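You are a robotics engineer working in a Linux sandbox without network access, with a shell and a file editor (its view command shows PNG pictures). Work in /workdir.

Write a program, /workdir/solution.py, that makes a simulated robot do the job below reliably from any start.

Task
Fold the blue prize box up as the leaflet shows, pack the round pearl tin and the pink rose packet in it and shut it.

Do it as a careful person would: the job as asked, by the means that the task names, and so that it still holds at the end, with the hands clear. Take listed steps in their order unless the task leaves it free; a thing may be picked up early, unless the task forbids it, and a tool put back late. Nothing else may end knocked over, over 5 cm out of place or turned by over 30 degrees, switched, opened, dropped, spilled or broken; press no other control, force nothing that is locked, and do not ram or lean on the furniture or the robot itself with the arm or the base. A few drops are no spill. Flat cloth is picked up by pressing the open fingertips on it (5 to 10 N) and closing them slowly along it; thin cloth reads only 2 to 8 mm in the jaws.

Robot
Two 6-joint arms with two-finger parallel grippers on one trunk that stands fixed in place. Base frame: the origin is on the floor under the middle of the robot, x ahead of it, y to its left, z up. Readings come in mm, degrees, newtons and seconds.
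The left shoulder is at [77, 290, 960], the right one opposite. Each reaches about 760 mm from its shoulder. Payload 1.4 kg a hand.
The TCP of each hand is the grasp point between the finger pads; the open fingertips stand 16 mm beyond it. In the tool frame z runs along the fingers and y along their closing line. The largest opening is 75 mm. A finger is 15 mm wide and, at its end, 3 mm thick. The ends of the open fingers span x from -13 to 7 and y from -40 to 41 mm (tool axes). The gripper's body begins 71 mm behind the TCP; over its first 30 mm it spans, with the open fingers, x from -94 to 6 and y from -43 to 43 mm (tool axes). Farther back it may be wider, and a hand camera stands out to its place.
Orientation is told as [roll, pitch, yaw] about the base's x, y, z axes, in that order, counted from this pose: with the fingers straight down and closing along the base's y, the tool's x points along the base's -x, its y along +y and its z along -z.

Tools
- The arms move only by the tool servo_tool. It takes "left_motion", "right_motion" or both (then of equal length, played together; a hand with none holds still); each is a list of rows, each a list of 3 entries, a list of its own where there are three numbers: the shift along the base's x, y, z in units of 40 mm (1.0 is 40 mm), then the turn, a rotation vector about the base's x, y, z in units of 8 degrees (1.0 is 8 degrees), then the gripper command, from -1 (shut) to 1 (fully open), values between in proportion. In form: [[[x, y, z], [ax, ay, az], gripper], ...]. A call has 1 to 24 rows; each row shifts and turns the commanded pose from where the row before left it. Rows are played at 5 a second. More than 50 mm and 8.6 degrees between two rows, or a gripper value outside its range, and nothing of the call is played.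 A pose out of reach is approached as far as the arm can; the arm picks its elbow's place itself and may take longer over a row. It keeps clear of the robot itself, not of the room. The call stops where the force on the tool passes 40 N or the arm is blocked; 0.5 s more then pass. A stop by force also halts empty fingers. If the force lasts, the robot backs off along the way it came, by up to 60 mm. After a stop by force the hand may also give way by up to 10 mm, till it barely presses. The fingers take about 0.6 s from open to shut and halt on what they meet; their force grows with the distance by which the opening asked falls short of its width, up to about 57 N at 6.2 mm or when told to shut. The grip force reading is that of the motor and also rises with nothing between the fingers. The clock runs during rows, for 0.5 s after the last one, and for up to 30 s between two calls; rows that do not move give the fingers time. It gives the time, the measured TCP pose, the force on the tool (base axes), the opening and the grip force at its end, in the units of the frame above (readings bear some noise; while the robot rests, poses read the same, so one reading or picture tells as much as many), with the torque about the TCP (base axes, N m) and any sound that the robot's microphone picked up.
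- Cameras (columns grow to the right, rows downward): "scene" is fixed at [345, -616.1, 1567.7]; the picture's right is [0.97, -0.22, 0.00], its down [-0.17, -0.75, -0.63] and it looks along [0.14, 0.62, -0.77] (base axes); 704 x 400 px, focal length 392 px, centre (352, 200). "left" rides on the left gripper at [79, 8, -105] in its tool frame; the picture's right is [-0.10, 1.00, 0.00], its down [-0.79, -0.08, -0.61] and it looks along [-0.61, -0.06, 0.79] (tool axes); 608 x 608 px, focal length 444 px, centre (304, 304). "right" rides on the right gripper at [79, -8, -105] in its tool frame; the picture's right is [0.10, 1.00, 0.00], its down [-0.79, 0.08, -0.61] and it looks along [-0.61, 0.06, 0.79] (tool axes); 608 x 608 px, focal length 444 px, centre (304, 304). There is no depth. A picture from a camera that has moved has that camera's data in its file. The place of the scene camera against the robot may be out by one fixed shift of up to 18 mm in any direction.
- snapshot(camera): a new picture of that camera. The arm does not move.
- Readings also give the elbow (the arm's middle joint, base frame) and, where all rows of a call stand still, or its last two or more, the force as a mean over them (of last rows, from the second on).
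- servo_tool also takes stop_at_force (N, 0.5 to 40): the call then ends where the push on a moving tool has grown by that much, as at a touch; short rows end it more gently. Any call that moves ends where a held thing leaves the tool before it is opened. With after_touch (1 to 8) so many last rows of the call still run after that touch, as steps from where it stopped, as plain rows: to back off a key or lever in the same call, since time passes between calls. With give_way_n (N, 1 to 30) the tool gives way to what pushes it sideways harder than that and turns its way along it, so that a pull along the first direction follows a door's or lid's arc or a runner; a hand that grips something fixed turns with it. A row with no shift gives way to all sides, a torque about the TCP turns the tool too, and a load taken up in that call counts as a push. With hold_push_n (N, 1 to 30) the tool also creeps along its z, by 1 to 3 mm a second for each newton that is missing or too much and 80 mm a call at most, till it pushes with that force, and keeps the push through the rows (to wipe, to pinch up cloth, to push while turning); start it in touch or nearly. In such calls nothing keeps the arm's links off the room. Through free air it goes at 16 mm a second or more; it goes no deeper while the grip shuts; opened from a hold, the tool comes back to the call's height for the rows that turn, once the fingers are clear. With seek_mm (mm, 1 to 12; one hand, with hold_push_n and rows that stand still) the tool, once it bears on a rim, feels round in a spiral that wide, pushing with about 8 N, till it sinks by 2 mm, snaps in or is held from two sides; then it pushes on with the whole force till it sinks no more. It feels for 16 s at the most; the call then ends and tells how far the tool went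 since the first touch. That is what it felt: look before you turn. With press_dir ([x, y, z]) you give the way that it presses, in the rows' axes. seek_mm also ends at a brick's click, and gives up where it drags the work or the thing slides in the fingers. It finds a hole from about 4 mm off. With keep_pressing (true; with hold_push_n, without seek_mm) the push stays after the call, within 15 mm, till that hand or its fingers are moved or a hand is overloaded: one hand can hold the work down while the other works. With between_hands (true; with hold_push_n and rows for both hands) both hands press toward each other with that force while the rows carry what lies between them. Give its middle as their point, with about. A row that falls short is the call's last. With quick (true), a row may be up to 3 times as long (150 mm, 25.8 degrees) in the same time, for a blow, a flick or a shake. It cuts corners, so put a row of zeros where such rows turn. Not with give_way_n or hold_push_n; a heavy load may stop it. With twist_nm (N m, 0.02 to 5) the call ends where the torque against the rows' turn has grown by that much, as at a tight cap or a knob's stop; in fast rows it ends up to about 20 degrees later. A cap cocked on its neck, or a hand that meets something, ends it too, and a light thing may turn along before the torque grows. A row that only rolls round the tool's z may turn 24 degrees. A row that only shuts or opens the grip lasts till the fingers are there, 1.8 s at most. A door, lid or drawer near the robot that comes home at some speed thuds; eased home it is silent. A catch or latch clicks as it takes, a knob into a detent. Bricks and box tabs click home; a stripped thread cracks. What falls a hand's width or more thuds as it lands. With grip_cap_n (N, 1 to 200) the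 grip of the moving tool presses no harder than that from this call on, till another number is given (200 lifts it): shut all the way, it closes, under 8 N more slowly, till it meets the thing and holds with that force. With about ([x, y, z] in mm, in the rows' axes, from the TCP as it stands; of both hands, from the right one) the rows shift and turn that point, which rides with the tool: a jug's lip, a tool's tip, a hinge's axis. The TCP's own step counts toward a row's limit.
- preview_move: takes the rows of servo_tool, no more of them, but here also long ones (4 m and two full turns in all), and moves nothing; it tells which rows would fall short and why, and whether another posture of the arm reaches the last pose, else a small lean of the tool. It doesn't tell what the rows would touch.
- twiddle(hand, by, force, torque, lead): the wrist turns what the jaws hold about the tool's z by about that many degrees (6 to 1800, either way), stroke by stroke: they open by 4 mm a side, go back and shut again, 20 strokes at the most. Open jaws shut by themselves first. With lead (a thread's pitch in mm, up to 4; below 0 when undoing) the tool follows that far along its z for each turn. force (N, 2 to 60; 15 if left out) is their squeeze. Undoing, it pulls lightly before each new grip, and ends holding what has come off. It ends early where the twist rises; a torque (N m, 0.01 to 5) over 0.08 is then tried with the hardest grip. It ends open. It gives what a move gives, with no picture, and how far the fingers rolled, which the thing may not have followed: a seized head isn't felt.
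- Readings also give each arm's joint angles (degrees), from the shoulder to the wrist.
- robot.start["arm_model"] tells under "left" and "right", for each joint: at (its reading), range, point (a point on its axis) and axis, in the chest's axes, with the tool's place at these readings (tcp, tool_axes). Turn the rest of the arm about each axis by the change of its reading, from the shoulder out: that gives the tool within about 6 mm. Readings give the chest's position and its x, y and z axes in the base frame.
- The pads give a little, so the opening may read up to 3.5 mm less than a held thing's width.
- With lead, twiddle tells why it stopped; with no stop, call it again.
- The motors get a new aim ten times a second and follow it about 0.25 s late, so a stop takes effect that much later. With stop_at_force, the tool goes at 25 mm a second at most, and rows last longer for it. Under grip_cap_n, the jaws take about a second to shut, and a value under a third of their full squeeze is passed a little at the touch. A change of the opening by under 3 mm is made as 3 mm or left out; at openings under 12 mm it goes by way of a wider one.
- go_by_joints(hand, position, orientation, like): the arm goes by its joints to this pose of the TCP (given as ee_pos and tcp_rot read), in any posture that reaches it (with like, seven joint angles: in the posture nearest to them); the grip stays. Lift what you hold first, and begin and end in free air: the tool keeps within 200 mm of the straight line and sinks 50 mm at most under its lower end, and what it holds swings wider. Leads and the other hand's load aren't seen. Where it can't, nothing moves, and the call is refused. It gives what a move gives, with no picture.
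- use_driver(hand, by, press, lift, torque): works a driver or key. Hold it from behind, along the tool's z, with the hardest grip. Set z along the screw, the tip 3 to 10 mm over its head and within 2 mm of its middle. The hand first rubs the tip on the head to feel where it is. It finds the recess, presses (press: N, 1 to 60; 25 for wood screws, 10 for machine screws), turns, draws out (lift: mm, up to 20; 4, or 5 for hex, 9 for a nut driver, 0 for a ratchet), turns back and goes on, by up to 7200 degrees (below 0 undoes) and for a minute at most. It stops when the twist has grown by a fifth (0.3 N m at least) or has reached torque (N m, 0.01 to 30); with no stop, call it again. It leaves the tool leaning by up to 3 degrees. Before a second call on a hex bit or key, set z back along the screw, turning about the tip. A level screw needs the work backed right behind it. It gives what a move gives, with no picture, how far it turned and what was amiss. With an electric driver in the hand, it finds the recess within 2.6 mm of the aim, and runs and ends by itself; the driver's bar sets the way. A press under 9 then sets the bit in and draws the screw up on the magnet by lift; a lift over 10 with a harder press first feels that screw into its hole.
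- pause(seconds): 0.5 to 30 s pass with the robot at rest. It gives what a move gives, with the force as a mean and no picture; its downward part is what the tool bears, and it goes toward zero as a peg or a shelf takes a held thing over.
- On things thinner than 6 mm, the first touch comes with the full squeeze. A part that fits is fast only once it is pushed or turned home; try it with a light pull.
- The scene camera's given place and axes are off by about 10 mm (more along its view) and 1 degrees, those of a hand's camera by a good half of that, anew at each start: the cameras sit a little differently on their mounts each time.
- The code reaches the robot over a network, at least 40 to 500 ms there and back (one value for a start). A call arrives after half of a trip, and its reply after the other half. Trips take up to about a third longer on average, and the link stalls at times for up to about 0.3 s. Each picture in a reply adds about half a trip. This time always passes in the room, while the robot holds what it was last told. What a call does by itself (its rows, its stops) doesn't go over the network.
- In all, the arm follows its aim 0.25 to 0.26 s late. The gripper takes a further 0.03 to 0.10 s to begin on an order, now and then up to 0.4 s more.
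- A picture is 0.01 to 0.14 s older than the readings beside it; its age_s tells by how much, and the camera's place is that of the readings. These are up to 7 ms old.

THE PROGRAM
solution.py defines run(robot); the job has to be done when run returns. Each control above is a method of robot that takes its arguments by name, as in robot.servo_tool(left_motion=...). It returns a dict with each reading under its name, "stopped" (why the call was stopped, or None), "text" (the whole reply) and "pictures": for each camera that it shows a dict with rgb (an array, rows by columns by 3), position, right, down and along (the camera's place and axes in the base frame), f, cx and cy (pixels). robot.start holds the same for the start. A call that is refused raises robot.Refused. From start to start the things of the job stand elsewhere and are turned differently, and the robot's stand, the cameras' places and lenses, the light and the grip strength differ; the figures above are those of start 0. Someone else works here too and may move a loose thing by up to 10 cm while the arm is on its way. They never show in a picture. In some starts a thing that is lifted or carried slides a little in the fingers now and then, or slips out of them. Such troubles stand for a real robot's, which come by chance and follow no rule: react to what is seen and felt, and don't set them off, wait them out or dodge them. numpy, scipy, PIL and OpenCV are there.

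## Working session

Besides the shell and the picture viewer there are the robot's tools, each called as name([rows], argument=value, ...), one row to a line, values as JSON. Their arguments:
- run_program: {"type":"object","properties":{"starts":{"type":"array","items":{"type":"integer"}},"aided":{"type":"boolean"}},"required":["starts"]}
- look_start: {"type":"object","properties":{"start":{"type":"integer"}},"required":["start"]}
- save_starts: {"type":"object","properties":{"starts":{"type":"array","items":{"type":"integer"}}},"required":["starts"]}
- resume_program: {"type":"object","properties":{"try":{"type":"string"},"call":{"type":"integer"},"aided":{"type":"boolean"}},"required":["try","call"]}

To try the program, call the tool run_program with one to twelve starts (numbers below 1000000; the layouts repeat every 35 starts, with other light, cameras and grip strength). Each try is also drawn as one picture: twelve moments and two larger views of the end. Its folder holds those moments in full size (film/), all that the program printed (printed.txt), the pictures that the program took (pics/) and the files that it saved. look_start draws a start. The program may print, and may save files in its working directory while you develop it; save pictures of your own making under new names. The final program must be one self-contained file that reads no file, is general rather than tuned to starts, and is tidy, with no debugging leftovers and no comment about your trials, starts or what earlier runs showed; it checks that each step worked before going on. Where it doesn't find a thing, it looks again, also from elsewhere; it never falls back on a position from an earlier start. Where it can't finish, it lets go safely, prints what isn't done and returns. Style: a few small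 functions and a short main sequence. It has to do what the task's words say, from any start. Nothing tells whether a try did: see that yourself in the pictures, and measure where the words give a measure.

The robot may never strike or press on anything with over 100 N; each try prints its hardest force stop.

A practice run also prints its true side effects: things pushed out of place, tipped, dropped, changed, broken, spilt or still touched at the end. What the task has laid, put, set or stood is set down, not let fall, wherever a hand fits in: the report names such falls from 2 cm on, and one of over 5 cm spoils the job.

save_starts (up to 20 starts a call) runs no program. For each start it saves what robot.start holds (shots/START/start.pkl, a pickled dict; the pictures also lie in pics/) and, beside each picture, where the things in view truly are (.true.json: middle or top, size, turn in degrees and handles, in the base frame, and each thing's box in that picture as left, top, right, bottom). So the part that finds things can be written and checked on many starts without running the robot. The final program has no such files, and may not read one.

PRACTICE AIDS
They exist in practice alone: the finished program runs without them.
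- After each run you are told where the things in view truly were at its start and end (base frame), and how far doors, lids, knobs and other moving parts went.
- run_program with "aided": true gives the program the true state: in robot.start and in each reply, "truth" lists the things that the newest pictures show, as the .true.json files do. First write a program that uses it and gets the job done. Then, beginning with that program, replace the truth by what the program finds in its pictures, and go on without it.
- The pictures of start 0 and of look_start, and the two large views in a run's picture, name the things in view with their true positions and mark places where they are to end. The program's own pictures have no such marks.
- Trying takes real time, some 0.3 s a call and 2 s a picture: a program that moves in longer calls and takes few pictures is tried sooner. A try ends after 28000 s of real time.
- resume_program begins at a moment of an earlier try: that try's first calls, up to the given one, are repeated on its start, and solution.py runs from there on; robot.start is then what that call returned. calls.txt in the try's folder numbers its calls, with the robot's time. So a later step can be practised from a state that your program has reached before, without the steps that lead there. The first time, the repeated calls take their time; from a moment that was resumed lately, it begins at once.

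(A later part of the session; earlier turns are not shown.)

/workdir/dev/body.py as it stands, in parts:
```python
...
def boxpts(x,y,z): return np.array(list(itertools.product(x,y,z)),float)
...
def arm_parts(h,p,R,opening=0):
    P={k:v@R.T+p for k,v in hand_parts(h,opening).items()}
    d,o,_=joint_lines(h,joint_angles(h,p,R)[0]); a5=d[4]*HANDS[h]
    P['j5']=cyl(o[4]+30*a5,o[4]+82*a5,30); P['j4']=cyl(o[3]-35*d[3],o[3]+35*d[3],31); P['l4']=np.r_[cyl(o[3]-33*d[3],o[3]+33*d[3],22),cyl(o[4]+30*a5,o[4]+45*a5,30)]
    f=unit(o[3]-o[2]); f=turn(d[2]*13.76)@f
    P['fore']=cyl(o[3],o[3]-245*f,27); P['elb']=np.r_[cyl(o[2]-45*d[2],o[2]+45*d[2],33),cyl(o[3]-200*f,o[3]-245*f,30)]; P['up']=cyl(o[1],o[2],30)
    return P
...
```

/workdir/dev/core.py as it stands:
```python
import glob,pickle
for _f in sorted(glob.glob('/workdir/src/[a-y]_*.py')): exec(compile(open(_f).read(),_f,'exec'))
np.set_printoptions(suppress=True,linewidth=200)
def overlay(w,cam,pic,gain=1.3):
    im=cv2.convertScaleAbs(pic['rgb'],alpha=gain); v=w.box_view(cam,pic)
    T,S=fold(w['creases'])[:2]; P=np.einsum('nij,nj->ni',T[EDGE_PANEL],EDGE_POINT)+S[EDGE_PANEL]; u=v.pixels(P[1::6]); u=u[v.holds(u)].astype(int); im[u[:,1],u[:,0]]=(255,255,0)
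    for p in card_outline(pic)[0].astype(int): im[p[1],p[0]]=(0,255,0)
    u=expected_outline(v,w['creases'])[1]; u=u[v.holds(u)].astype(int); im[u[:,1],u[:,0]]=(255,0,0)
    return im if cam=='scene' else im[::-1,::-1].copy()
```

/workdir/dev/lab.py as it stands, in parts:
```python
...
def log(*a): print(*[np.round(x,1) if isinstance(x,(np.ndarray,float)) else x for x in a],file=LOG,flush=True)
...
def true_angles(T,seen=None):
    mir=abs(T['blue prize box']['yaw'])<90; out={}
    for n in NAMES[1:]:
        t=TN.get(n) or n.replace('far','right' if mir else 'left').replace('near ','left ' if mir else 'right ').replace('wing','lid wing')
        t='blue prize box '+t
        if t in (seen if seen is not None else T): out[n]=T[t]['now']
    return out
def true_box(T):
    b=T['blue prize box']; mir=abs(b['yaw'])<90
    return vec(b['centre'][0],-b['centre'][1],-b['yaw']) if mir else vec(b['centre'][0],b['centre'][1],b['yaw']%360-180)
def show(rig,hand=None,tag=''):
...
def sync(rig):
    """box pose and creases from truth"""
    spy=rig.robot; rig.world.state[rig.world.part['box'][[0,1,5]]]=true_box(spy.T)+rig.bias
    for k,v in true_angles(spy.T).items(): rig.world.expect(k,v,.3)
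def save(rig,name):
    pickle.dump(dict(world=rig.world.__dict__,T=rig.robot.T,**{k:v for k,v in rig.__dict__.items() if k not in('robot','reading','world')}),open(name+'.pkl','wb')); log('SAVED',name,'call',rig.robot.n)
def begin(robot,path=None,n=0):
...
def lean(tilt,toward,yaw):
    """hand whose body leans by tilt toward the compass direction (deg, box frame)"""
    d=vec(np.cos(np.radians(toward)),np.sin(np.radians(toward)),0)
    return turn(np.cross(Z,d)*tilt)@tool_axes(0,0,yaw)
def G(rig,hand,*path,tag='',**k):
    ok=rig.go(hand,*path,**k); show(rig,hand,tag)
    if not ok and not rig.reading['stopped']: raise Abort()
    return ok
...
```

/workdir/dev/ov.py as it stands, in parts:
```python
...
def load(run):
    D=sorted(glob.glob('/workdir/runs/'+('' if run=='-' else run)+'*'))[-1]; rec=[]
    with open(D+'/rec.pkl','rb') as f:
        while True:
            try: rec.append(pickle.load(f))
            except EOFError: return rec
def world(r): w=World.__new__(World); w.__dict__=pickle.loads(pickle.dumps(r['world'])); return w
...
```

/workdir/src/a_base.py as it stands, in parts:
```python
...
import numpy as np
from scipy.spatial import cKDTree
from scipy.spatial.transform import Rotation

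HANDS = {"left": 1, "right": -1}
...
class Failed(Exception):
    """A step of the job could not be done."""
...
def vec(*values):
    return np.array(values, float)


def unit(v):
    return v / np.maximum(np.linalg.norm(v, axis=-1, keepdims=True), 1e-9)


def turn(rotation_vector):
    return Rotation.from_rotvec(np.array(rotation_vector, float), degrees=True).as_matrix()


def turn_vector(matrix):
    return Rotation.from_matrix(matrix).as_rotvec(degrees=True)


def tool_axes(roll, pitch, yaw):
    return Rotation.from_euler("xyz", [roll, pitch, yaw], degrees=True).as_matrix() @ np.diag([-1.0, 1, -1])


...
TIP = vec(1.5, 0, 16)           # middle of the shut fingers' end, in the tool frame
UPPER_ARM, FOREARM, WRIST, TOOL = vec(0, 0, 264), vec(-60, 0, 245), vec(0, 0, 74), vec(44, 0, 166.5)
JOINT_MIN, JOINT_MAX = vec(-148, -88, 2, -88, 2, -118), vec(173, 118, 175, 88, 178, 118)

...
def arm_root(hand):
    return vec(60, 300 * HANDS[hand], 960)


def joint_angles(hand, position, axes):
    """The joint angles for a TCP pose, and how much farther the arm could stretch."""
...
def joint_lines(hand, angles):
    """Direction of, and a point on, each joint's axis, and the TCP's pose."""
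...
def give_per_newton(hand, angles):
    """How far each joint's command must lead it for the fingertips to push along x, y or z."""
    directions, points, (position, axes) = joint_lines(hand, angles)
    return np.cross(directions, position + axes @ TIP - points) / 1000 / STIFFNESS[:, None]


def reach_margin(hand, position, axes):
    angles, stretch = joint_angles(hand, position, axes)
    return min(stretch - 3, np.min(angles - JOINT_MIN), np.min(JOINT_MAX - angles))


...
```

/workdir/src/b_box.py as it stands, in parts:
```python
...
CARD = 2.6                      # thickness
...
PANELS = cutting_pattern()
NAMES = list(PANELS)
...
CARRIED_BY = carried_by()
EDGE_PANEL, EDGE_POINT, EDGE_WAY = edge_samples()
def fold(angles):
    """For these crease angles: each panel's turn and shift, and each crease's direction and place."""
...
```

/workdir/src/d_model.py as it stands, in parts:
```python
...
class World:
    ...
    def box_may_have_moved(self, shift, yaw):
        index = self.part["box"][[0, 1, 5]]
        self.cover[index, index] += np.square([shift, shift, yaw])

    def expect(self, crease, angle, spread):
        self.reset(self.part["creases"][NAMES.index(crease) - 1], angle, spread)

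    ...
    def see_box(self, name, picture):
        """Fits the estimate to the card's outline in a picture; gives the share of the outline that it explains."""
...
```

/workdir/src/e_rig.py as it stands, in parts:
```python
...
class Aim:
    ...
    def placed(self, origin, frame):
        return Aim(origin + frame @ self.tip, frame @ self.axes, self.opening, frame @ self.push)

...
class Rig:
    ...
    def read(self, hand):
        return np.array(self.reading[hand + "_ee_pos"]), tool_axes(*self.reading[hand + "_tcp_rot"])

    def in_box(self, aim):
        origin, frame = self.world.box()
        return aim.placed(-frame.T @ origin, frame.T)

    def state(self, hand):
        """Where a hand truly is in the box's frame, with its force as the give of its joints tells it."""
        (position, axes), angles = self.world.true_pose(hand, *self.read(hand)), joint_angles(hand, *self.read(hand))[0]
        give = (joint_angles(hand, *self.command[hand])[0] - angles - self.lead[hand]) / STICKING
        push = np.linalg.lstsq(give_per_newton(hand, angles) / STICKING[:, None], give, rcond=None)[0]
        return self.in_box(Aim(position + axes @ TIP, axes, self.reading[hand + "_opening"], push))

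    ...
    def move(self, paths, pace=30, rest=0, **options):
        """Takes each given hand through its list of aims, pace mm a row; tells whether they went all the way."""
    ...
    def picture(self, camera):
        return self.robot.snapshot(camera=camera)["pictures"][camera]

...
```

```bash
cd /workdir; cat > solution.py <<'E'
import sys,re; sys.path.insert(0,'/workdir/dev')
from lab import *
def run(robot):
    s=robot.start; rng=np.random.default_rng(0); out=[]
    P0={h:(np.array(s[h+'_ee_pos']),tool_axes(*s[h+'_tcp_rot'])) for h in HANDS}
    def row(a,b,o): return [((b[0]-a[0])/40).tolist(),(turn_vector(b[1]@a[1].T)/8).tolist(),o]
    def ok(h,a,b): return all(reach_margin(h,a[0]+t*(b[0]-a[0]),turn(t*turn_vector(b[1]@a[1].T))@a[1])>3 for t in np.linspace(0,1,8))
    def rnd(h): return lean(rng.uniform(0,45),rng.uniform(0,360),HANDS[h]*rng.uniform(-165,90))
    for i in range(560):
        while True:
            if i<160:
                h=list(HANDS)[i%2]; R=rnd(h); p=vec(370,HANDS[h]*rng.uniform(-60,520),rng.uniform(765,900)); o=list(HANDS)[1-i%2]
                far=(vec(300,HANDS[o]*520,1000),P0[o][1]); W={h:[(p,R),(p-X*260,R)],o:[far,far]}
            else:
                c=vec(rng.uniform(330,480),rng.uniform(-200,200),770); d=unit(vec(rng.uniform(-1.5,1.5),1,0)); h=list(HANDS)[i%2]; o=list(HANDS)[1-i%2]; R=rnd(h); Ro=rnd(o); z=Z*rng.uniform(0,60)
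                W={h:[(c+z+HANDS[h]*d*260,R),(c+z,R)],o:[(c,Ro),(c,Ro)]}
            if all(ok(h,P0[h],w[0]) and ok(h,*w) for h,w in W.items()): break
        r=robot.preview_move(**{h+'_motion':[row(P0[h],w[0],1),row(*w,1)] for h,w in W.items()}); out.append((h,W,r['text']))
    pickle.dump((s['chest position'],s['chest axes'],out),open('prev.pkl','wb'))
E
```

```text
(no output)
```

run_program(starts=[15], aided=true)

```text
start 15: the program ran to its end; ended at 133 s after 560 calls; force stops 0; side effects: none; picture: runs/020_start15/film.png
truly, at the start (base frame, mm): blue prize box middle [461.0, -76.0, 751.0], turned -175.0 degrees; round pearl tin middle [360.0, 229.0, 760.0], turned 10.0 degrees; blue prize box inside top [461.0, -78.0, 753.0], turned -175.0 degrees; pink rose packet middle [588.0, -475.0, 760.0], turned -86.0 degrees; blue prize box right back ear middle [355.0, -191.0, 751.0], turned to 0.0 degrees (shut 90.0, open 0.0); blue prize box right front ear middle [337.0, 21.0, 751.0], turned to -0.0 degrees (shut 90.0, open 0.0); blue prize box right lid wing middle [375.0, -294.0, 751.0], turned to 0.0 degrees (shut 90.0, open 0.0); blue prize box right side middle [346.0, -86.0, 751.0], turned to 0.0 degrees (shut 90.0, open 0.0); blue prize box back wall middle [470.0, -181.0, 751.0], turned to -0.0 degrees (shut 90.0, open 0.0); blue prize box lid middle [479.0, -281.0, 751.0], turned to 0.0 degrees (shut 90.0, open 0.0); blue prize box wall top middle [449.0, 57.0, 751.0], turned to -0.0 degrees (shut 90.0, open 0.0); blue prize box inner wall middle [447.0, 84.0, 751.0], turned to 0.0 degrees (shut 90.0, open 0.0); blue prize box front wall middle [452.0, 30.0, 751.0], turned to -0.0 degrees (shut 90.0, open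 0.0); blue prize box lid flap middle [488.0, -377.0, 751.0], turned to 0.0 degrees (shut 90.0, open 0.0); blue prize box left back ear middle [585.0, -170.0, 751.0], turned to 0.0 degrees (shut 90.0, open 0.0); blue prize box left lid wing middle [585.0, -275.0, 751.0], turned to 0.0 degrees (shut 90.0, open 0.0)
truly, at the end (base frame, mm): blue prize box middle [461.0, -76.0, 751.0], turned -175.0 degrees; round pearl tin middle [360.0, 229.0, 760.0], turned 10.0 degrees; blue prize box inside top [461.0, -78.0, 753.0], turned -175.0 degrees; pink rose packet middle [588.0, -475.0, 760.0], turned -86.0 degrees; blue prize box right back ear middle [355.0, -191.0, 751.0], turned to 0.0 degrees (shut 90.0, open 0.0); blue prize box right front ear middle [337.0, 21.0, 751.0], turned to -0.0 degrees (shut 90.0, open 0.0); blue prize box right lid wing middle [375.0, -294.0, 751.0], turned to 0.0 degrees (shut 90.0, open 0.0); blue prize box right side middle [346.0, -86.0, 751.0], turned to 0.0 degrees (shut 90.0, open 0.0); blue prize box back wall middle [470.0, -181.0, 751.0], turned to -0.0 degrees (shut 90.0, open 0.0); blue prize box lid middle [479.0, -281.0, 751.0], turned to 0.0 degrees (shut 90.0, open 0.0); blue prize box wall top middle [449.0, 57.0, 751.0], turned to -0.0 degrees (shut 90.0, open 0.0); blue prize box inner wall middle [447.0, 84.0, 751.0], turned to 0.0 degrees (shut 90.0, open 0.0); blue prize box front wall middle [452.0, 30.0, 751.0], turned to -0.0 degrees (shut 90.0, open 0.0); blue prize box lid flap middle [488.0, -377.0, 751.0], turned to 0.0 degrees (shut 90.0, open 0.0); blue prize box left back ear middle [585.0, -170.0, 751.0], turned to 0.0 degrees (shut 90.0, open 0.0); blue prize box left lid wing middle [585.0, -275.0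, 751.0], turned to 0.0 degrees (shut 90.0, open 0.0)
truly, parts that move: blue prize box right back ear turns from 90 (shut) to 0 (open) degrees: 0 at the start, 0 to 0 on the way, 0 at the end; blue prize box right front ear turns from 90 (shut) to 0 (open) degrees: -0 at the start, -0 to -0 on the way, -0 at the end; blue prize box right lid wing turns from 90 (shut) to 0 (open) degrees: 0 at the start, 0 to 0 on the way, 0 at the end; blue prize box right side turns from 90 (shut) to 0 (open) degrees: 0 at the start, 0 to 0 on the way, 0 at the end; blue prize box back wall turns from 90 (shut) to 0 (open) degrees: -0 at the start, -0 to -0 on the way, -0 at the end; blue prize box lid turns from 90 (shut) to 0 (open) degrees: 0 at the start, 0 to 0 on the way, 0 at the end; blue prize box wall top turns from 90 (shut) to 0 (open) degrees: -0 at the start, -0 to -0 on the way, -0 at the end; blue prize box inner wall turns from 90 (shut) to 0 (open) degrees: 0 at the start, 0 to 0 on the way, 0 at the end
```

```bash
cd /workdir/dev; cat > col.py <<'E'
from body import *
import re,collections
from scipy.optimize import nnls
cp,ca,out=pickle.load(open(glob.glob('../runs/020*/prev.pkl')[0],'rb'))
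def dist(A,B):
    M=np.r_[np.c_[A.T,-B.T]-0,[[1e4]*len(A)+[0]*len(B)],[[0]*len(A)+[1e4]*len(B)]]; c=A.mean(0); M[:3]=np.c_[(A-c).T,-(B-c).T]
    return nnls(M,vec(0,0,0,1e4,1e4))[1]
data=[]
for h,W,t in out:
    if 'row 1' in t: continue
    m=re.search(h+r' hand would fall short: row 2 \(row 2: ([^;]*); short by ([\d.]+) mm and ([\d.]+)',t)
    if not m: continue
    (a,R),(b,_)=W[h]; o=[k for k in W if k!=h][0]
    data.append((m[1],h,(b+unit(a-b)*float(m[2]),R),o,W[o][1]))
if __name__=='__main__':
    print(collections.Counter(d[0] for d in data),cp); print([t for _,_,t in out[200:203]])
    res=collections.defaultdict(list)
    for why,h,P,o,Q in data:
        A=arm_parts(h,*P,75); B={'beam':boxpts((-100,150),(-450,450),(830,880))} if 'body' in why else arm_parts(o,*Q,75)
        d,k=min((dist(a,b),(why[-4:],)+tuple(sorted((i[:3],j[:3])))) for i,a in A.items() for j,b in B.items() if j=='beam' or np.linalg.norm(a.mean(0)-b.mean(0))<260)
        res[k].append(int(d))
    for k,v in sorted(res.items()): print(k,sorted(v))
E
python3 col.py
```

```text
Counter({'the arm would meet the other arm': 261, "the arm would meet the robot's body": 138}) [0.0, 0.0, 960.0]
['left hand would fall short: row 2 (row 2: the arm would meet the other arm; short by 10.0 mm and 0.0 degrees; another posture of the arm reaches the last pose)', 'right hand would fall short: row 2 (row 2: the arm would meet the other arm; short by 185.0 mm and 0.0 degrees; no clear posture reaches the last pose from here)', 'left hand would fall short: row 2 (row 2: the arm would meet the other arm; short by 166.0 mm and 0.0 degrees; another posture of the arm reaches the last pose)']
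(' arm', 'bod', 'bod') [0, 0, 0, 0, 0, 0, 0, 0, 0, 0, 0, 0, 0, 0, 0, 0, 0, 0, 0, 0, 0, 0, 0, 0, 0, 0, 0, 0, 0, 0, 0, 0, 0, 0, 0, 0, 0, 0, 0, 0, 0, 1]
(' arm', 'bod', 'cam') [0, 0, 0, 0, 0, 0, 0, 0, 0, 0, 0, 0, 0, 0, 0, 0, 0, 12]
(' arm', 'bod', 'car') [0, 0, 0, 0, 0, 0, 0, 0, 0, 0, 0, 0, 0, 0, 0, 0, 0, 0, 0, 0, 0, 0, 0, 0, 0, 0, 0, 0, 0, 0, 0, 0, 0, 0, 2, 5, 6]
(' arm', 'bod', 'fin') [0, 0, 0, 0, 0, 0, 0, 0, 0, 0, 0, 0, 0, 0, 0, 0, 0, 0, 0, 0, 0, 0, 0, 0, 4, 7]
(' arm', 'bod', 'j5') [0, 3, 5, 5, 6, 8, 8, 8, 9, 11, 13, 15, 20, 22, 23]
(' arm', 'bod', 'rod') [0]
(' arm', 'cam', 'car') [0, 0, 2, 10]
(' arm', 'cam', 'fin') [0, 0, 8]
(' arm', 'cam', 'j5') [0, 0, 3, 4, 5, 6, 6, 6, 7, 8, 9, 9, 11, 11, 14, 15, 15]
(' arm', 'cam', 'l4') [2]
(' arm', 'cam', 'mot') [0, 0, 0, 0, 0, 0, 0, 0, 5, 6, 9, 10]
(' arm', 'cam', 'rod') [2, 6]
(' arm', 'car', 'car') [0, 0, 0, 0, 0, 0, 6, 6, 9, 10, 12]
(' arm', 'car', 'fin') [0, 0, 0, 0, 0, 0, 0, 0, 0, 0, 0, 3, 4, 4, 6, 7, 11, 12, 14, 20]
(' arm', 'car', 'j5') [0, 5, 11, 14, 17, 18, 19, 21]
(' arm', 'car', 'l4') [8, 14]
(' arm', 'car', 'mot') [11]
(' arm', 'car', 'rod') [0, 4, 7]
(' arm', 'car', 'tip') [0, 20]
(' arm', 'fin', 'fin') [0]
(' arm', 'j4', 'j4') [14]
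(' arm', 'j4', 'j5') [7, 8, 14, 19, 22, 25]
(' arm', 'j5', 'j5') [11, 11, 11, 11, 11, 12, 12, 13, 14, 14, 14, 16]
(' arm', 'j5', 'l4') [7, 8, 9, 10, 13, 13]
(' arm', 'j5', 'mot') [10, 10, 11, 13, 14, 15, 15, 18, 22]
(' arm', 'j5', 'rod') [6]
('body', 'bea', 'bod') [0, 18, 20, 26]
('body', 'bea', 'cam') [0, 0, 0, 0, 0, 0, 0, 0, 0, 1, 3, 7, 12, 12, 16, 16, 17, 17, 26, 53]
('body', 'bea', 'car') [0, 0, 0, 0, 2, 6, 6, 6, 7, 7, 7, 8, 10, 11, 13, 13, 13, 13, 13, 14, 15, 15, 16, 16, 16, 16, 16, 17, 17, 18, 19, 20, 21, 23, 35, 41]
('body', 'bea', 'fin') [0, 0, 0, 0, 0, 0, 0, 0, 0, 0, 0, 2, 2, 3, 3, 5, 5, 5, 5, 5, 6, 8, 8, 9, 9, 9, 9, 10, 10, 10, 11, 12, 12, 13, 14, 15, 16, 16, 17, 17, 18, 21, 23, 39, 55, 64, 64]
('body', 'bea', 'mot') [0, 17]
('body', 'bea', 'rod') [3, 24]
('body', 'bea', 'tip') [0, 0, 0, 0, 0, 0, 0, 0, 2, 2, 7, 13, 13, 14, 16, 16, 16, 16, 16, 16, 17, 17, 18, 18, 19, 23, 24]
```

```bash
cd /workdir/dev; python3 - <<'E'
from col import *
from scipy.optimize import least_squares
D=[(h,P,arm_parts(h,*P,75)) for why,h,P,o,Q in data if 'body' in why]
def ds(x): 
    B=boxpts((-100,x[0]),(-x[1],x[1]),(x[2],x[3])); return [min((dist(a,B),k) for k,a in A.items() if k not in('up','elb','fore')) for h,P,A in D]
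r=least_squares(lambda x:np.array([d for d,k in ds(x)])-14,[140,420,835,875],loss='soft_l1',f_scale=3,diff_step=1e-3); print(r.x)
d=ds(r.x); print(np.percentile([a for a,k in d],[0,10,25,50,75,90,95]))
for (a,k),(h,P,A) in zip(d,D):
    if a>24: print(int(a),k,h,A[k].mean(0).round(),P[0].round())
E
python3 - <<'E'
import cv2
im=cv2.imread('/workdir/runs/019_start15/film.png'); print(im.shape); cv2.imwrite('/workdir/pics/a.png',im[int(im.shape[0]*.55):])
E
```

```text
[ 152.42841413  447.15650224 -555.33765915  851.83899259]
[ 1.93509023  9.93799474 12.32233656 13.87187333 15.45561291 25.123781   35.69749342]
62 fin+1 left [244. 363. 877.] [225. 315. 848.]
30 fin+1 left [119. 491. 894.] [169. 477. 866.]
54 fin+1 left [234. 365. 878.] [226. 315. 848.]
72 fin+1 left [242. 321. 905.] [238. 280. 864.]
45 fin+1 right [ 225. -239.  863.] [ 226. -295.  847.]
40 car+1 right [ 229. -197.  876.] [ 237. -285.  863.]
27 tip+1 left [185. 307. 875.] [196. 270. 886.]
62 tip-1 right [ 224. -361.  851.] [ 226. -321.  858.]
30 tip-1 right [ 150. -368.  892.] [ 177. -338.  898.]
24 tip+1 left [179. 243. 870.] [143. 242. 887.]
26 tip-1 left [180. 357. 867.] [218. 347. 875.]
36 tip+1 left [194. 270. 875.] [160. 267. 897.]
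32 tip+1 right [ 196. -221.  809.] [ 198. -260.  817.]
31 car+1 left [223. 414. 877.] [224. 349. 815.]
35 tip-1 left [134. 212. 901.] [167. 235. 896.]
(1000, 1280, 3)
```

View /workdir/pics/a.png

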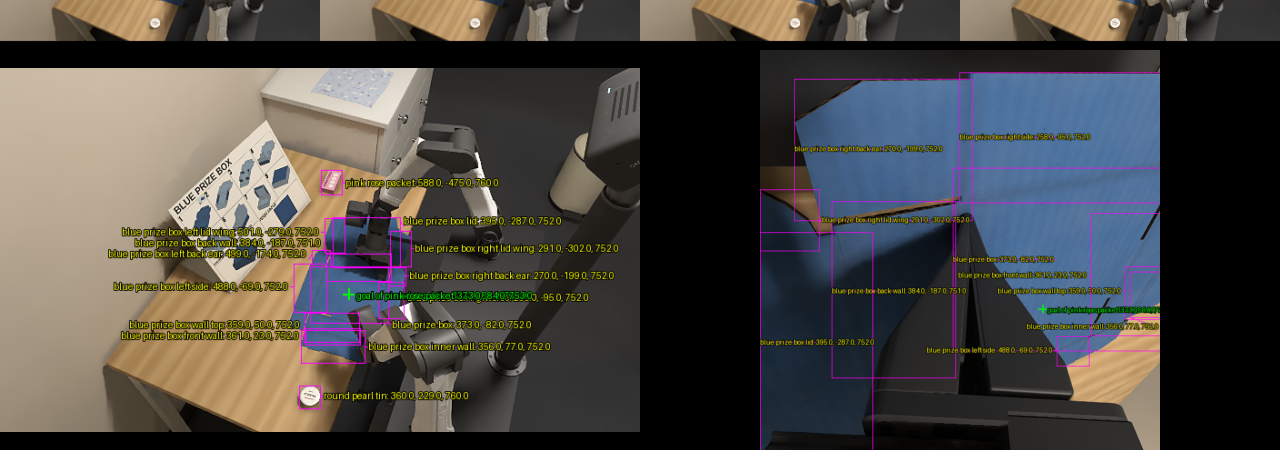

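```bash
cd /workdir; python3 - <<'E'
s=open('src/a_base.py').read()
s=s.replace('''    return Rotation.from_rotvec(np.array(rotation_vector, float), degrees=True).as_matrix()''','''    return cv2.Rodrigues(np.radians(rotation_vector))[0]''')
s=s.replace("from scipy.spatial import cKDTree\n","from scipy.spatial import cKDTree\nfrom scipy.spatial.distance import cdist\n")
s=s.replace("import cv2\n","from itertools import product\n\nimport cv2\n")
s=s.replace("vec(-148, -88, 2, -88, 2, -118)","vec(-148, -88, 32, -88, 2, -118)")
open('src/a_base.py','w').write(s)
s=open('src/b_box.py').read()
s+='''def folded_edges(angles):
    turns, shifts = fold(angles)[:2]
    return np.einsum("nij,nj->ni", turns[EDGE_PANEL], EDGE_POINT) + shifts[EDGE_PANEL]


def with_angles(angles, changes):
    return np.array([changes.get(name, angle) for name, angle in zip(NAMES[1:], angles)])


def on_panel(angles, name, x, y):
    """Where a point of a panel's outside lies, which way the panel points and which way it folds."""
    turns, shifts = fold(angles)[:2]
    k = NAMES.index(name)
    return turns[k] @ vec(x, y, 0) + shifts[k], turns[k] @ PANELS[name][1], turns[k][:, 2]


'''
open('src/b_box.py','w').write(s)
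E
cat > src/f_plan.py <<'E'
# ---------------------------------------------------------------- choosing how to hold the hands

BEAM = vec(-100, -450, 800), vec(152, 450, 855)     # corners of the beam that carries the arms
ARM_GAP = 24


def aim_angles(hand, aim):
    return joint_angles(hand, aim.tip - aim.axes @ TIP, aim.axes)[0]


def arm_balls(hand, angles, opening):
    """Centres and radii of balls that fill an arm, the fingers first."""
    directions, points, (position, axes) = joint_lines(hand, angles)
    rods = [((1.5, side * (opening / 2 + 1), 13, 3), (x, side * (opening / 2 + 12), -62, 12))
            for side in (1, -1) for x in (-6, -38, -70)]
    rods += [((x, -32, -80, 13), (x, 32, -80, 13)) for x in (-8, -44, -80)]
    rods += [((-44, 0, -105, 30), (-44, 0, -170, 30)), ((-20, 0, -118, 6), (87, 8 * HANDS[hand], -115, 17))]
    rods = np.array(rods)
    rods[..., :3] = rods[..., :3] @ axes.T + position
    motor = directions[4] * HANDS[hand]
    links = [(points[4] + 30 * motor, points[4] + 62 * motor), (points[3], points[4] + 45 * motor),
             (points[3] - 12 * directions[3], points[3] + 12 * directions[3]), (points[3], points[2])]
    rods = np.r_[rods, np.insert(links, 3, 34, axis=2)]
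    return np.linspace(rods[:, 0], rods[:, 1], 7, axis=1).reshape(-1, 4)


def gap_between(balls, others):
    return np.min(cdist(balls[:, :3], others[:, :3]) - balls[:, 3:] - others[:, 3], initial=99)


def stances(ahead, backs, asides, spins):
    """Ways to hold a hand, with their costs: the camera side faces ahead, then the hand is spun and leant.
    The first lean of each list is the best one."""
    upright = np.c_[ahead, np.cross(-Z, ahead), -Z]
    return [(((back - backs[0]) / 15) ** 2 + ((aside - asides[0]) / 20) ** 2,
             turn(np.cross(ahead, Z) * back) @ turn(ahead * aside) @ turn(Z * spin) @ upright)
            for back, aside, spin in product(backs, asides, spins)]


def by_joints(hand, start, end, count):
    """Aims on the way from one aim to another when every joint turns evenly."""
    way = np.linspace(aim_angles(hand, start), aim_angles(hand, end), count + 1)[1:]
    heights = np.linspace(start.tip[2], end.tip[2], count + 1)[1:]
    poses = [joint_lines(hand, angles)[2] for angles in way]
    return [Aim((*(position + axes @ TIP)[:2], height), axes, end.opening)
            for (position, axes), height in zip(poses, heights)]


def above(aim, height=85):
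    return aim.but(Z * max(height - aim.tip[2], 15), push=0 * Z)


def parked(rig, hand):
    side = HANDS[hand]
    return Aim((310, 310 * side, rig.world.box()[0][2] + 150), tool_axes(0, 0, -55 * side), 75)


def fits(rig, hand, path, card):
    """What it costs an arm to follow a path and the balls that it sweeps; None if it cannot."""
    box = rig.world.box()
    aims = [aim.placed(*box) for aim in path[::-(len(path) // 6 + 1)] + [path[0], above(path[0])]]
    swept, spare = [], 99
    for aim in aims + by_joints(hand, aims[-1], parked(rig, hand), 5)[:2]:
        angles = aim_angles(hand, aim)
        pushing = angles + give_per_newton(hand, angles) @ aim.push
        spare = min(spare, *(np.minimum(angles, pushing) - JOINT_MIN), *(JOINT_MAX - np.maximum(angles, pushing)))
        if spare < 4:
            return None
        balls = arm_balls(hand, angles, aim.opening)
        centres, radii = balls[:, :3], balls[:, 3]
        spare = min(spare, np.min(np.linalg.norm(centres - np.clip(centres, *BEAM), axis=1) - radii) - 22,
                    np.min((np.linalg.norm((centres - arm_root(hand))[:, :2], axis=1) - radii)[:-14]) - 75,
                    np.min((centres[:, 2] - radii)[radii > 11]) - box[0][2] - 10, 2 * gap_between(balls, card))
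        if spare < 4:
            return None
        swept.append(balls)
    return 12 / spare, np.concatenate(swept)


def options(rig, hand, route, choices, handled):
    """The paths that a hand can follow, cheapest first. route gives the path for a way to hold the hand."""
    origin, frame = rig.world.box()
    edges = folded_edges(rig.world["creases"])
    moved = CARRIED_BY[:, [NAMES.index(name) - 1 for name in handled]].any(axis=1)
    card = np.insert(edges[(edges[:, 2] > 15) & ~moved[EDGE_PANEL]][::9] @ frame.T + origin, 3, 0, axis=1)
    found = []
    for cost, axes in choices:
        path = route(axes)
        fit = fits(rig, hand, path, card)
        if fit:
            found.append((cost + fit[0], path, fit[1]))
    return sorted(found, key=lambda option: option[0])


def plan(rig, *jobs, handled=()):
    """The cheapest paths for one of these jobs. A job gives, for each hand that takes part, a route and stances."""
    best_cost, best = np.inf, None
    for job in jobs:
        lists = [options(rig, hand, *job[hand], handled) for hand in job]
        for chosen in sorted(product(*lists), key=lambda chosen: sum(option[0] for option in chosen))[:3000]:
            costs, paths, balls = zip(*chosen)
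            if sum(costs) >= best_cost:
                break
            if len(balls) == 1 or (gap_between(balls[0][::3], balls[1][::3]) > ARM_GAP < gap_between(*balls)):
                best_cost, best = sum(costs), dict(zip(job, paths))
    if best is None:
        raise Failed("the hands cannot get at it")
    return best


def travel(rig, aims):
    """Takes hands through free air to these aims."""
    ways = {hand: by_joints(hand, rig.aim[hand], aim.placed(*rig.world.box()), 5) for hand, aim in aims.items()}
    if not rig.move({hand: [rig.in_box(aim) for aim in way] for hand, way in ways.items()}, pace=40, rest=1):
        raise Failed("an arm was held up on its way")


def park(rig, *hands):
    travel(rig, {hand: rig.in_box(parked(rig, hand)) for hand in hands})


E
cat > src/g_fold.py <<'E'
# ---------------------------------------------------------------- folding

FINGER_END = np.array([(x, y, 0) for x in (-4.5, 4.5) for y in (-2.2, 2.2)])      # about TIP, in the tool frame
FINGER_FLARE = np.array([(x, y, -1) for x in (-1, 0) for y in (-0.22, 0.22)])     # how those corners run upwards
SIDEWAYS = (0, 10, -10, 20, -20, 30, -30)


def leaning_on(axes, edge, depth, ahead):
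    """Where the fingertips are when the shut fingers touch an edge ahead of them, depth mm up from their end."""
    corners = (FINGER_END + depth * FINGER_FLARE) @ axes.T
    corner = corners[np.argmax(corners @ ahead)]
    return edge - ahead * (corner @ ahead) - Z * corner[2]


def pressing(spot, hand, force=18):
    """The route and stances of a hand that holds the card down."""
    def route(axes):
        return [Aim((*spot, CARD + 3), axes), Aim((*spot, CARD - 1), axes, push=-force * Z)]
    return route, stances(-HANDS[hand] * Y, (20, 0, 10, 30, 40), (0, 15, -15, 30, -30), range(0, 360, 30))


def prying(panel, spot, angles, shapes):
    """The route and stances of a finger that presses against a flat panel's edge and lifts it by friction."""
    ahead = -PANELS[panel][1]

    def route(axes):
        start = leaning_on(axes, vec(*spot, CARD), CARD, ahead) * (1, 1, 0) - Z * np.min(FINGER_END @ axes[2])
        path = [Aim(start - 9 * ahead + 6 * Z, axes), Aim(start - 7 * ahead, axes, push=-2.5 * Z),
                Aim(start, axes, push=6 * ahead - 3 * Z)]
        for edge, out, fold_way in arc:
            path.append(Aim(start + edge - vec(*spot, 0), axes, push=-4.5 * out + 0.7 * fold_way))
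        return path + [path[-1].but(2 * out, push=0 * Z), path[-1].but(-25 * ahead, push=0 * Z)]
    arc = [on_panel(with_angles(angles, shape), panel, *spot) for shape in shapes]
    return route, stances(ahead, (0, -8, -15), SIDEWAYS, (0, 90, -90))


def sweeping(panel, spot, angles, shapes, depth, force, spins=(0, 90, -90), backs=(0, 10, -10, 20, -20)):
    """The route and stances of a finger that takes a raised panel by its edge and lays it over."""
    ahead = -PANELS[panel][1]

    def route(axes):
        path = []
        for k, (edge, out, fold_way) in enumerate(arc):
            by_face = leaning_on(axes, edge, depth, ahead)
            by_end = leaning_on(axes, edge - depth * out, 0, ahead)
            push = force * (k + 1) / len(arc) * fold_way
            on_edge = (by_face - by_end) @ ahead < 0
            path.append(Aim(by_face, axes, push=push - 1.5 * out * (out @ ahead < -0.3)) if on_edge
                        else Aim(by_end, axes, push=push))
        return [path[0].but(-12 * ahead, push=0 * Z)] + path
    arc = [on_panel(with_angles(angles, shape), panel, *spot) for shape in shapes]
    return route, stances(ahead, backs, SIDEWAYS, spins)


def slide_box(rig, shift, yaw):
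    """Drags the card over the table under two fingers."""
    def dragging(hand, spot):
        def route(axes):
            ends = [turn(Z * yaw * share) @ spot + shift * share for share in (0, 0.5, 1)]
            pull = 2.8 * unit(ends[2] - ends[0]) - 5 * Z
            return ([Aim(spot + 4 * Z, axes), Aim(spot, axes, push=-5 * Z)] + [Aim(end, axes, push=pull) for end in ends]
                    + [Aim(ends[2], axes)])
        return route, pressing(spot, hand)[1]
    paths = plan(rig, {"left": dragging("left", vec(20, 25, 2)), "right": dragging("right", vec(20, -250, 2))})
    travel(rig, {hand: above(path[0]) for hand, path in paths.items()})
    rig.move({hand: path + [above(path[-1])] for hand, path in paths.items()}, pace=15)
    rig.world.state[rig.world.part["box"]] += (*(rig.world.box()[1] @ shift), 0, 0, yaw)
    rig.world.box_may_have_moved(5 + 0.15 * np.linalg.norm(shift), 2 + 0.15 * abs(yaw))


E
cat >> dev/lab.py <<'E'
def rpy(R):
    z=-R[:,2]; return f"lean({np.degrees(np.arcsin(z[0])):.0f},{np.degrees(np.arcsin(z[1])):.0f}) yaw {np.degrees(np.arctan2(-R[1,0],-R[0,0])):.0f}"
def told(paths): log('plan',*[h[0]+' '+rpy(p[0].axes) for h,p in paths.items()]); return paths
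def tlook(g,*cams,shift=2,yaw=.7):
    for c in cams:
        pic=g.picture(c)
        for k,v in true_angles(g.robot.T).items(): g.world.expect(k,v,.3)
        if c==cams[0]: g.world.box_may_have_moved(shift,yaw)
        s=g.world.see_box(c,pic)
        if s<.7: log('share',c,s)
    log('look',g.robot.n,g.world['box'][[0,1,5]]-true_box(g.robot.T))
E
cat > solution.py <<'E'
import sys,time; sys.path.insert(0,'/workdir/dev')
from lab import *
@guarded
def run(robot):
    g=begin(robot,'/workdir/runs/014_start15/cal.pkl',12); w=g.world
    o,B=w.box(); t=time.time()
    slide_box(g,B.T@(vec(405,-10,o[2])-o),-w['box'][5]); show(g,list(HANDS)); log(time.time()-t)
    park(g,*HANDS); tlook(g,'left','right'); save(g,'a')
    for name,s in(('far side',1),('near side',-1)):
        t=time.time()
        P=told(plan(g,*[{h:prying(name,(139.4*s,0),w['creases'],[{name:a} for a in(6,18,30,42,55)]),o:pressing((-55*s,30*HANDS[o]),o)} for h,o in(('left','right'),('right','left'))],handled=[name])); log(time.time()-t)
        h,o=P
        travel(g,{o:above(P[o][0])}); G(g,o,*P[o])
        travel(g,{h:above(P[h][0])}); G(g,h,*P[h][:3],pace=20,rest=1); g.picture(h)
        d=g.state(h).tip-P[h][2].tip
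        G(g,h,*[a.but(d) for a in P[h][2:-2]],rest=3)
        G(g,h,*[a.but(d) for a in P[h][-2:]],above(P[h][-1]))
        park(g,h); tlook(g,h); G(g,o,P[o][0],above(P[o][0])); park(g,o)
    save(g,'b')
E
```

```text
(no output)
```

resume_program(try="014_start15", call=12, aided=true)

```text
start 15: the program crashed; ended at 86 s after 24 calls; force stops 0; side effects: prize box is still touched; picture: runs/021_start15/film.png
truly, at the start (base frame, mm): blue prize box middle [461.0, -76.0, 751.0], turned -175.0 degrees; round pearl tin middle [360.0, 229.0, 760.0], turned 10.0 degrees; blue prize box inside top [461.0, -78.0, 753.0], turned -175.0 degrees; pink rose packet middle [588.0, -475.0, 760.0], turned -86.0 degrees; blue prize box right back ear middle [355.0, -191.0, 751.0], turned to 0.0 degrees (shut 90.0, open 0.0); blue prize box right front ear middle [337.0, 21.0, 751.0], turned to -0.0 degrees (shut 90.0, open 0.0); blue prize box right lid wing middle [375.0, -294.0, 751.0], turned to 0.0 degrees (shut 90.0, open 0.0); blue prize box right side middle [346.0, -86.0, 751.0], turned to 0.0 degrees (shut 90.0, open 0.0); blue prize box back wall middle [470.0, -181.0, 751.0], turned to -0.0 degrees (shut 90.0, open 0.0); blue prize box lid middle [479.0, -281.0, 751.0], turned to 0.0 degrees (shut 90.0, open 0.0); blue prize box wall top middle [449.0, 57.0, 751.0], turned to -0.0 degrees (shut 90.0, open 0.0); blue prize box inner wall middle [447.0, 84.0, 751.0], turned to 0.0 degrees (shut 90.0, open 0.0); blue prize box front wall middle [452.0, 30.0, 751.0], turned to -0.0 degrees (shut 90.0, open 0.0); blue prize box lid flap middle [488.0, -377.0, 751.0], turned to 0.0 degrees (shut 90.0, open 0.0); blue prize box left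 back ear middle [585.0, -170.0, 751.0], turned to 0.0 degrees (shut 90.0, open 0.0); blue prize box left lid wing middle [585.0, -275.0, 751.0], turned to 0.0 degrees (shut 90.0, open 0.0)
truly, at the end (base frame, mm): blue prize box middle [421.0, -32.0, 751.0], turned 178.0 degrees; round pearl tin middle [360.0, 229.0, 760.0], turned 10.0 degrees; blue prize box inside top [421.0, -33.0, 753.0], turned 178.0 degrees; pink rose packet middle [588.0, -475.0, 760.0], turned -86.0 degrees; blue prize box left side middle [537.0, -36.0, 751.0], turned to 0.1 degrees (shut 90.0, open 0.0); blue prize box back wall middle [417.0, -137.0, 751.0], turned to 0.1 degrees (shut 90.0, open 0.0); blue prize box left back ear middle [533.0, -141.0, 752.0], turned to 0.2 degrees (shut 90.0, open 0.0); blue prize box right front ear middle [309.0, 80.0, 752.0], turned to 0.0 degrees (shut 90.0, open 0.0); blue prize box right side middle [305.0, -28.0, 752.0], turned to 0.3 degrees (shut 90.0, open 0.0); blue prize box front wall middle [425.0, 74.0, 752.0], turned to 0.1 degrees (shut 90.0, open 0.0); blue prize box left front ear middle [540.0, 72.0, 752.0], turned to 0.0 degrees (shut 90.0, open 0.0); blue prize box wall top middle [425.0, 101.0, 752.0], turned to 0.0 degrees (shut 90.0, open 0.0); blue prize box inner wall middle [426.0, 128.0, 752.0], turned to 0.0 degrees (shut 90.0, open 0.0); blue prize box lid middle [414.0, -238.0, 752.0], turned to -0.1 degrees (shut 90.0, open 0.0); blue prize box right back ear middle [302.0, -133.0, 752.0], turned to 0.2 degrees (shut 90.0, open 0.0); blue prize box left lid wing middle [519.0, -244.0, 752.0], turned to 0.2 degrees (shut 90.0, open 0.0)
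truly, parts that move: blue prize box right back ear turns from 90 (shut) to 0 (open) degrees: 0 at the start, 0 to 0.3 on the way, 0.2 at the end; blue prize box right front ear turns from 90 (shut) to 0 (open) degrees: -0 at the start, -0 to -0 on the way, 0 at the end; blue prize box right lid wing turns from 90 (shut) to 0 (open) degrees: 0 at the start, 0 to 0.2 on the way, 0.2 at the end; blue prize box right side turns from 90 (shut) to 0 (open) degrees: 0 at the start, 0 to 0.3 on the way, 0.3 at the end; blue prize box back wall turns from 90 (shut) to 0 (open) degrees: -0 at the start, -0 to 0.1 on the way, 0.1 at the end; blue prize box lid turns from 90 (shut) to 0 (open) degrees: 0 at the start, -0.1 to 0 on the way, -0.1 at the end; blue prize box wall top turns from 90 (shut) to 0 (open) degrees: -0 at the start, -0 to -0 on the way, 0 at the end; blue prize box inner wall turns from 90 (shut) to 0 (open) degrees: 0 at the start, 0 to 0 on the way, 0 at the end
Traceback (most recent call last):
  File "/workdir/dev/lab.py", line 82, in run
    try: f(robot)
         ~^^^^^^^
  File "solution.py", line 14, in run
    travel(g,{h:above(P[h][0])}); G(g,h,*P[h][:3],pace=20,rest=1); g.picture(h)
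    ~~~~~~^^^^^^^^^^^^^^^^^^^^^^
  File "/workdir/src/f_plan.py", line 115, in travel
    raise Failed("an arm was held up on its way")
core.Failed: an arm was held up on its way
```

```bash
cd /workdir; bash dev/L
```

```text
16 l [22.7 24.9 85. ] err [ 2.7 -0.1 0. ] push [-0.2 0.2 0.4] r [ 24. -248.1 88.2] err [4. 1.9 3.2] push [-0. -0.4 -0.5] box [427 -26 2] 
10.4
look 20 [-8.4 6.5 0.8]
SAVED a call 20
plan r lean(-8,-20) yaw -87 l lean(-0,20) yaw -122
1.6
22 l [-63.7 34.9 1.6] err [-8.7 4.9 -0. ] push [ 1. -0.6 -20.2] box [427 -26 2] 
25 r [138.3 -1.6 1.7] err [-4.4 -1.6 -0.1] push [-5.5 0.4 -4. ] box [427 -26 2] 
27 r [ 84.3 -10.7 11.2] err [-34.7 -9.1 -30.3] push [-1.1 -0.3 1.7] box [421 -31 -2] 
28 r [147.9 0.5 87.9] err [-0.4 0.5 2.9] push [-0.2 -0. -0.6] box [421 -31 -2] 
look 31 [-7.9 5.8 0.9]
32 l [-53.8 29.8 85.7] err [ 1.2 -0.2 0.7] push [ 0.2 -0.1 -0.1] box [421 -32 -2] 
plan l lean(-0,-0) yaw -90 r lean(-0,-20) yaw 28
1.5
35 r [ 49.9 -30.1 -0.3] err [-5.1 -0.1 -1.9] push [ 0.1 -0.2 -17.1] box [421 -32 -2] 
 ! 36 None ['left hand OOR: row 8 (row 8: the arm would meet the other arm; short by 6.0 mm and 1.0 degrees)']
```

```bash
cd /workdir; cat > solution.py <<'E'
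import sys,time; sys.path.insert(0,'/workdir/dev')
from lab import *
@guarded
def run(robot):
    g=begin(robot,'/workdir/runs/021_start15/a.pkl',20); w=g.world; g.bias=w['box'][[0,1,5]]-true_box(g.robot.T)
    for name,spot,h,o,hs,cases in(('near side',(-139.4,0),'left','right',(40,-15),[(90,0,0,6),(90,0,0,3),(90,10,0,6),(90,-15,0,6),(90,0,20,6),(90,0,-20,6),(30,0,0,6),(90,0,0,6)]),
                         ('flap',(0,-322.7),'right','left',(0,-150),[(0,0,0,4),(0,-12,0,4),(0,-25,0,4),(90,0,0,4),(90,10,0,4),(90,0,20,4)]),
                         ('far side',(139.4,0),'right','left',(-40,15),[(0,-25,0,6),(0,-15,-20,6),(-90,-8,-20,6),(90,-15,-20,6)])):
        P=plan(g,{o:pressing(hs,o,22)}); travel(g,{o:above(P[o][0])}); G(g,o,*P[o])
        ahead=-PANELS[name][1]
        for spin,back,aside,N in cases:
            R=stances(ahead,[back],[aside],[spin])[0][1]
            p=prying(name,spot,w['creases'],[{name:10}])[0](R); p[2].push=N*ahead-3*Z
            if not fits(g,h,p[:3],np.zeros((0,4))): log('nofit',spin,back,aside); continue
            try: travel(g,{h:above(p[0])})
            except Failed: continue
            g.go(h,*p[:3],pace=20,rest=1); s=g.state(h); d=s.tip-p[2].tip; b=p[2].but(d)
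            ang=lambda:true_angles(g.robot.T)[name]
            g.go(h,b,b.but(3*Z,push=N*ahead+.5*Z),b.but(10*Z,push=N*ahead)); a1=ang(); s1=g.state(h)
            g.go(h,b.but(10*Z,push=N*ahead),rest=8); a2=ang()
            log(name,(spin,back,aside,N),'seat',d,s.push,'lift',s1.tip-s.tip,s1.push,'ang',a1,a2,true_box(g.robot.T))
            g.go(h,b.but(10*Z-10*ahead,push=0*Z),above(p[0]))
            g.go(h,Aim(vec(*spot,25)+12*ahead,R),Aim(vec(*spot,2)+12*ahead,R,push=-4*Z),above(p[0])); sync(g)
        park(g,h); g.go(o,P[o][0],above(P[o][0])); park(g,o)
E
```

```text
(no output)
```

resume_program(try="021_start15", call=20, aided=true)

```text
start 15: the program ran to its end; ended at 205 s after 66 calls; force stops 0; side effects: none; picture: runs/022_start15/film.png
truly, at the start (base frame, mm): blue prize box middle [461.0, -76.0, 751.0], turned -175.0 degrees; round pearl tin middle [360.0, 229.0, 760.0], turned 10.0 degrees; blue prize box inside top [461.0, -78.0, 753.0], turned -175.0 degrees; pink rose packet middle [588.0, -475.0, 760.0], turned -86.0 degrees; blue prize box right back ear middle [355.0, -191.0, 751.0], turned to 0.0 degrees (shut 90.0, open 0.0); blue prize box right front ear middle [337.0, 21.0, 751.0], turned to -0.0 degrees (shut 90.0, open 0.0); blue prize box right lid wing middle [375.0, -294.0, 751.0], turned to 0.0 degrees (shut 90.0, open 0.0); blue prize box right side middle [346.0, -86.0, 751.0], turned to 0.0 degrees (shut 90.0, open 0.0); blue prize box back wall middle [470.0, -181.0, 751.0], turned to -0.0 degrees (shut 90.0, open 0.0); blue prize box lid middle [479.0, -281.0, 751.0], turned to 0.0 degrees (shut 90.0, open 0.0); blue prize box wall top middle [449.0, 57.0, 751.0], turned to -0.0 degrees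 (shut 90.0, open 0.0); blue prize box inner wall middle [447.0, 84.0, 751.0], turned to 0.0 degrees (shut 90.0, open 0.0); blue prize box front wall middle [452.0, 30.0, 751.0], turned to -0.0 degrees (shut 90.0, open 0.0); blue prize box lid flap middle [488.0, -377.0, 751.0], turned to 0.0 degrees (shut 90.0, open 0.0); blue prize box left back ear middle [585.0, -170.0, 751.0], turned to 0.0 degrees (shut 90.0, open 0.0); blue prize box left lid wing middle [585.0, -275.0, 751.0], turned to 0.0 degrees (shut 90.0, open 0.0)
truly, at the end (base frame, mm): blue prize box middle [427.0, -22.0, 751.0], turned -177.0 degrees; blue prize box inside top [427.0, -23.0, 753.0], turned -177.0 degrees; pink rose packet middle [588.0, -475.0, 760.0], turned -86.0 degrees; blue prize box right lid wing middle [331.0, -235.0, 752.0], turned to 0.3 degrees (shut 90.0, open 0.0); blue prize box lid flap middle [441.0, -323.0, 752.0], turned to -0.0 degrees (shut 90.0, open 0.0); blue prize box lid middle [436.0, -228.0, 752.0], turned to -0.5 degrees (shut 90.0, open 0.0); blue prize box right back ear middle [316.0, -132.0, 752.0], turned to 0.3 degrees (shut 90.0, open 0.0); blue prize box inner wall middle [420.0, 138.0, 752.0], turned to -0.0 degrees (shut 90.0, open 0.0); blue prize box wall top middle [421.0, 112.0, 752.0], turned to -0.0 degrees (shut 90.0, open 0.0); blue prize box back wall middle [432.0, -127.0, 752.0], turned to 0.4 degrees (shut 90.0, open 0.0); blue prize box right front ear middle [307.0, 81.0, 752.0], turned to 0.0 degrees (shut 90.0, open 0.0); blue prize box front wall middle [422.0, 84.0, 752.0], turned to 0.0 degrees (shut 90.0, open 0.0); blue prize box left lid wing middle [542.0, -226.0, 752.0], turned to 0.3 degrees (shut 90.0, open 0.0);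 blue prize box right side middle [311.0, -27.0, 752.0], turned to 0.2 degrees (shut 90.0, open 0.0); blue prize box left back ear middle [547.0, -121.0, 752.0], turned to 0.8 degrees (shut 90.0, open 0.0); blue prize box left front ear middle [537.0, 91.0, 752.0], turned to 0.3 degrees (shut 90.0, open 0.0)
truly, parts that move: blue prize box right back ear turns from 90 (shut) to 0 (open) degrees: 0 at the start, 0 to 0.3 on the way, 0.3 at the end; blue prize box right front ear turns from 90 (shut) to 0 (open) degrees: -0 at the start, -0 to -0 on the way, 0 at the end; blue prize box right lid wing turns from 90 (shut) to 0 (open) degrees: 0 at the start, 0 to 0.4 on the way, 0.3 at the end; blue prize box right side turns from 90 (shut) to 0 (open) degrees: 0 at the start, 0 to 0.2 on the way, 0.2 at the end; blue prize box back wall turns from 90 (shut) to 0 (open) degrees: -0 at the start, -0.2 to 0.5 on the way, 0.4 at the end; blue prize box lid turns from 90 (shut) to 0 (open) degrees: 0 at the start, -0.6 to 1.9 on the way, -0.5 at the end; blue prize box wall top turns from 90 (shut) to 0 (open) degrees: -0 at the start, -0 to -0 on the way, -0 at the end; blue prize box inner wall turns from 90 (shut) to 0 (open) degrees: 0 at the start, 0 to 0 on the way, -0 at the end
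```

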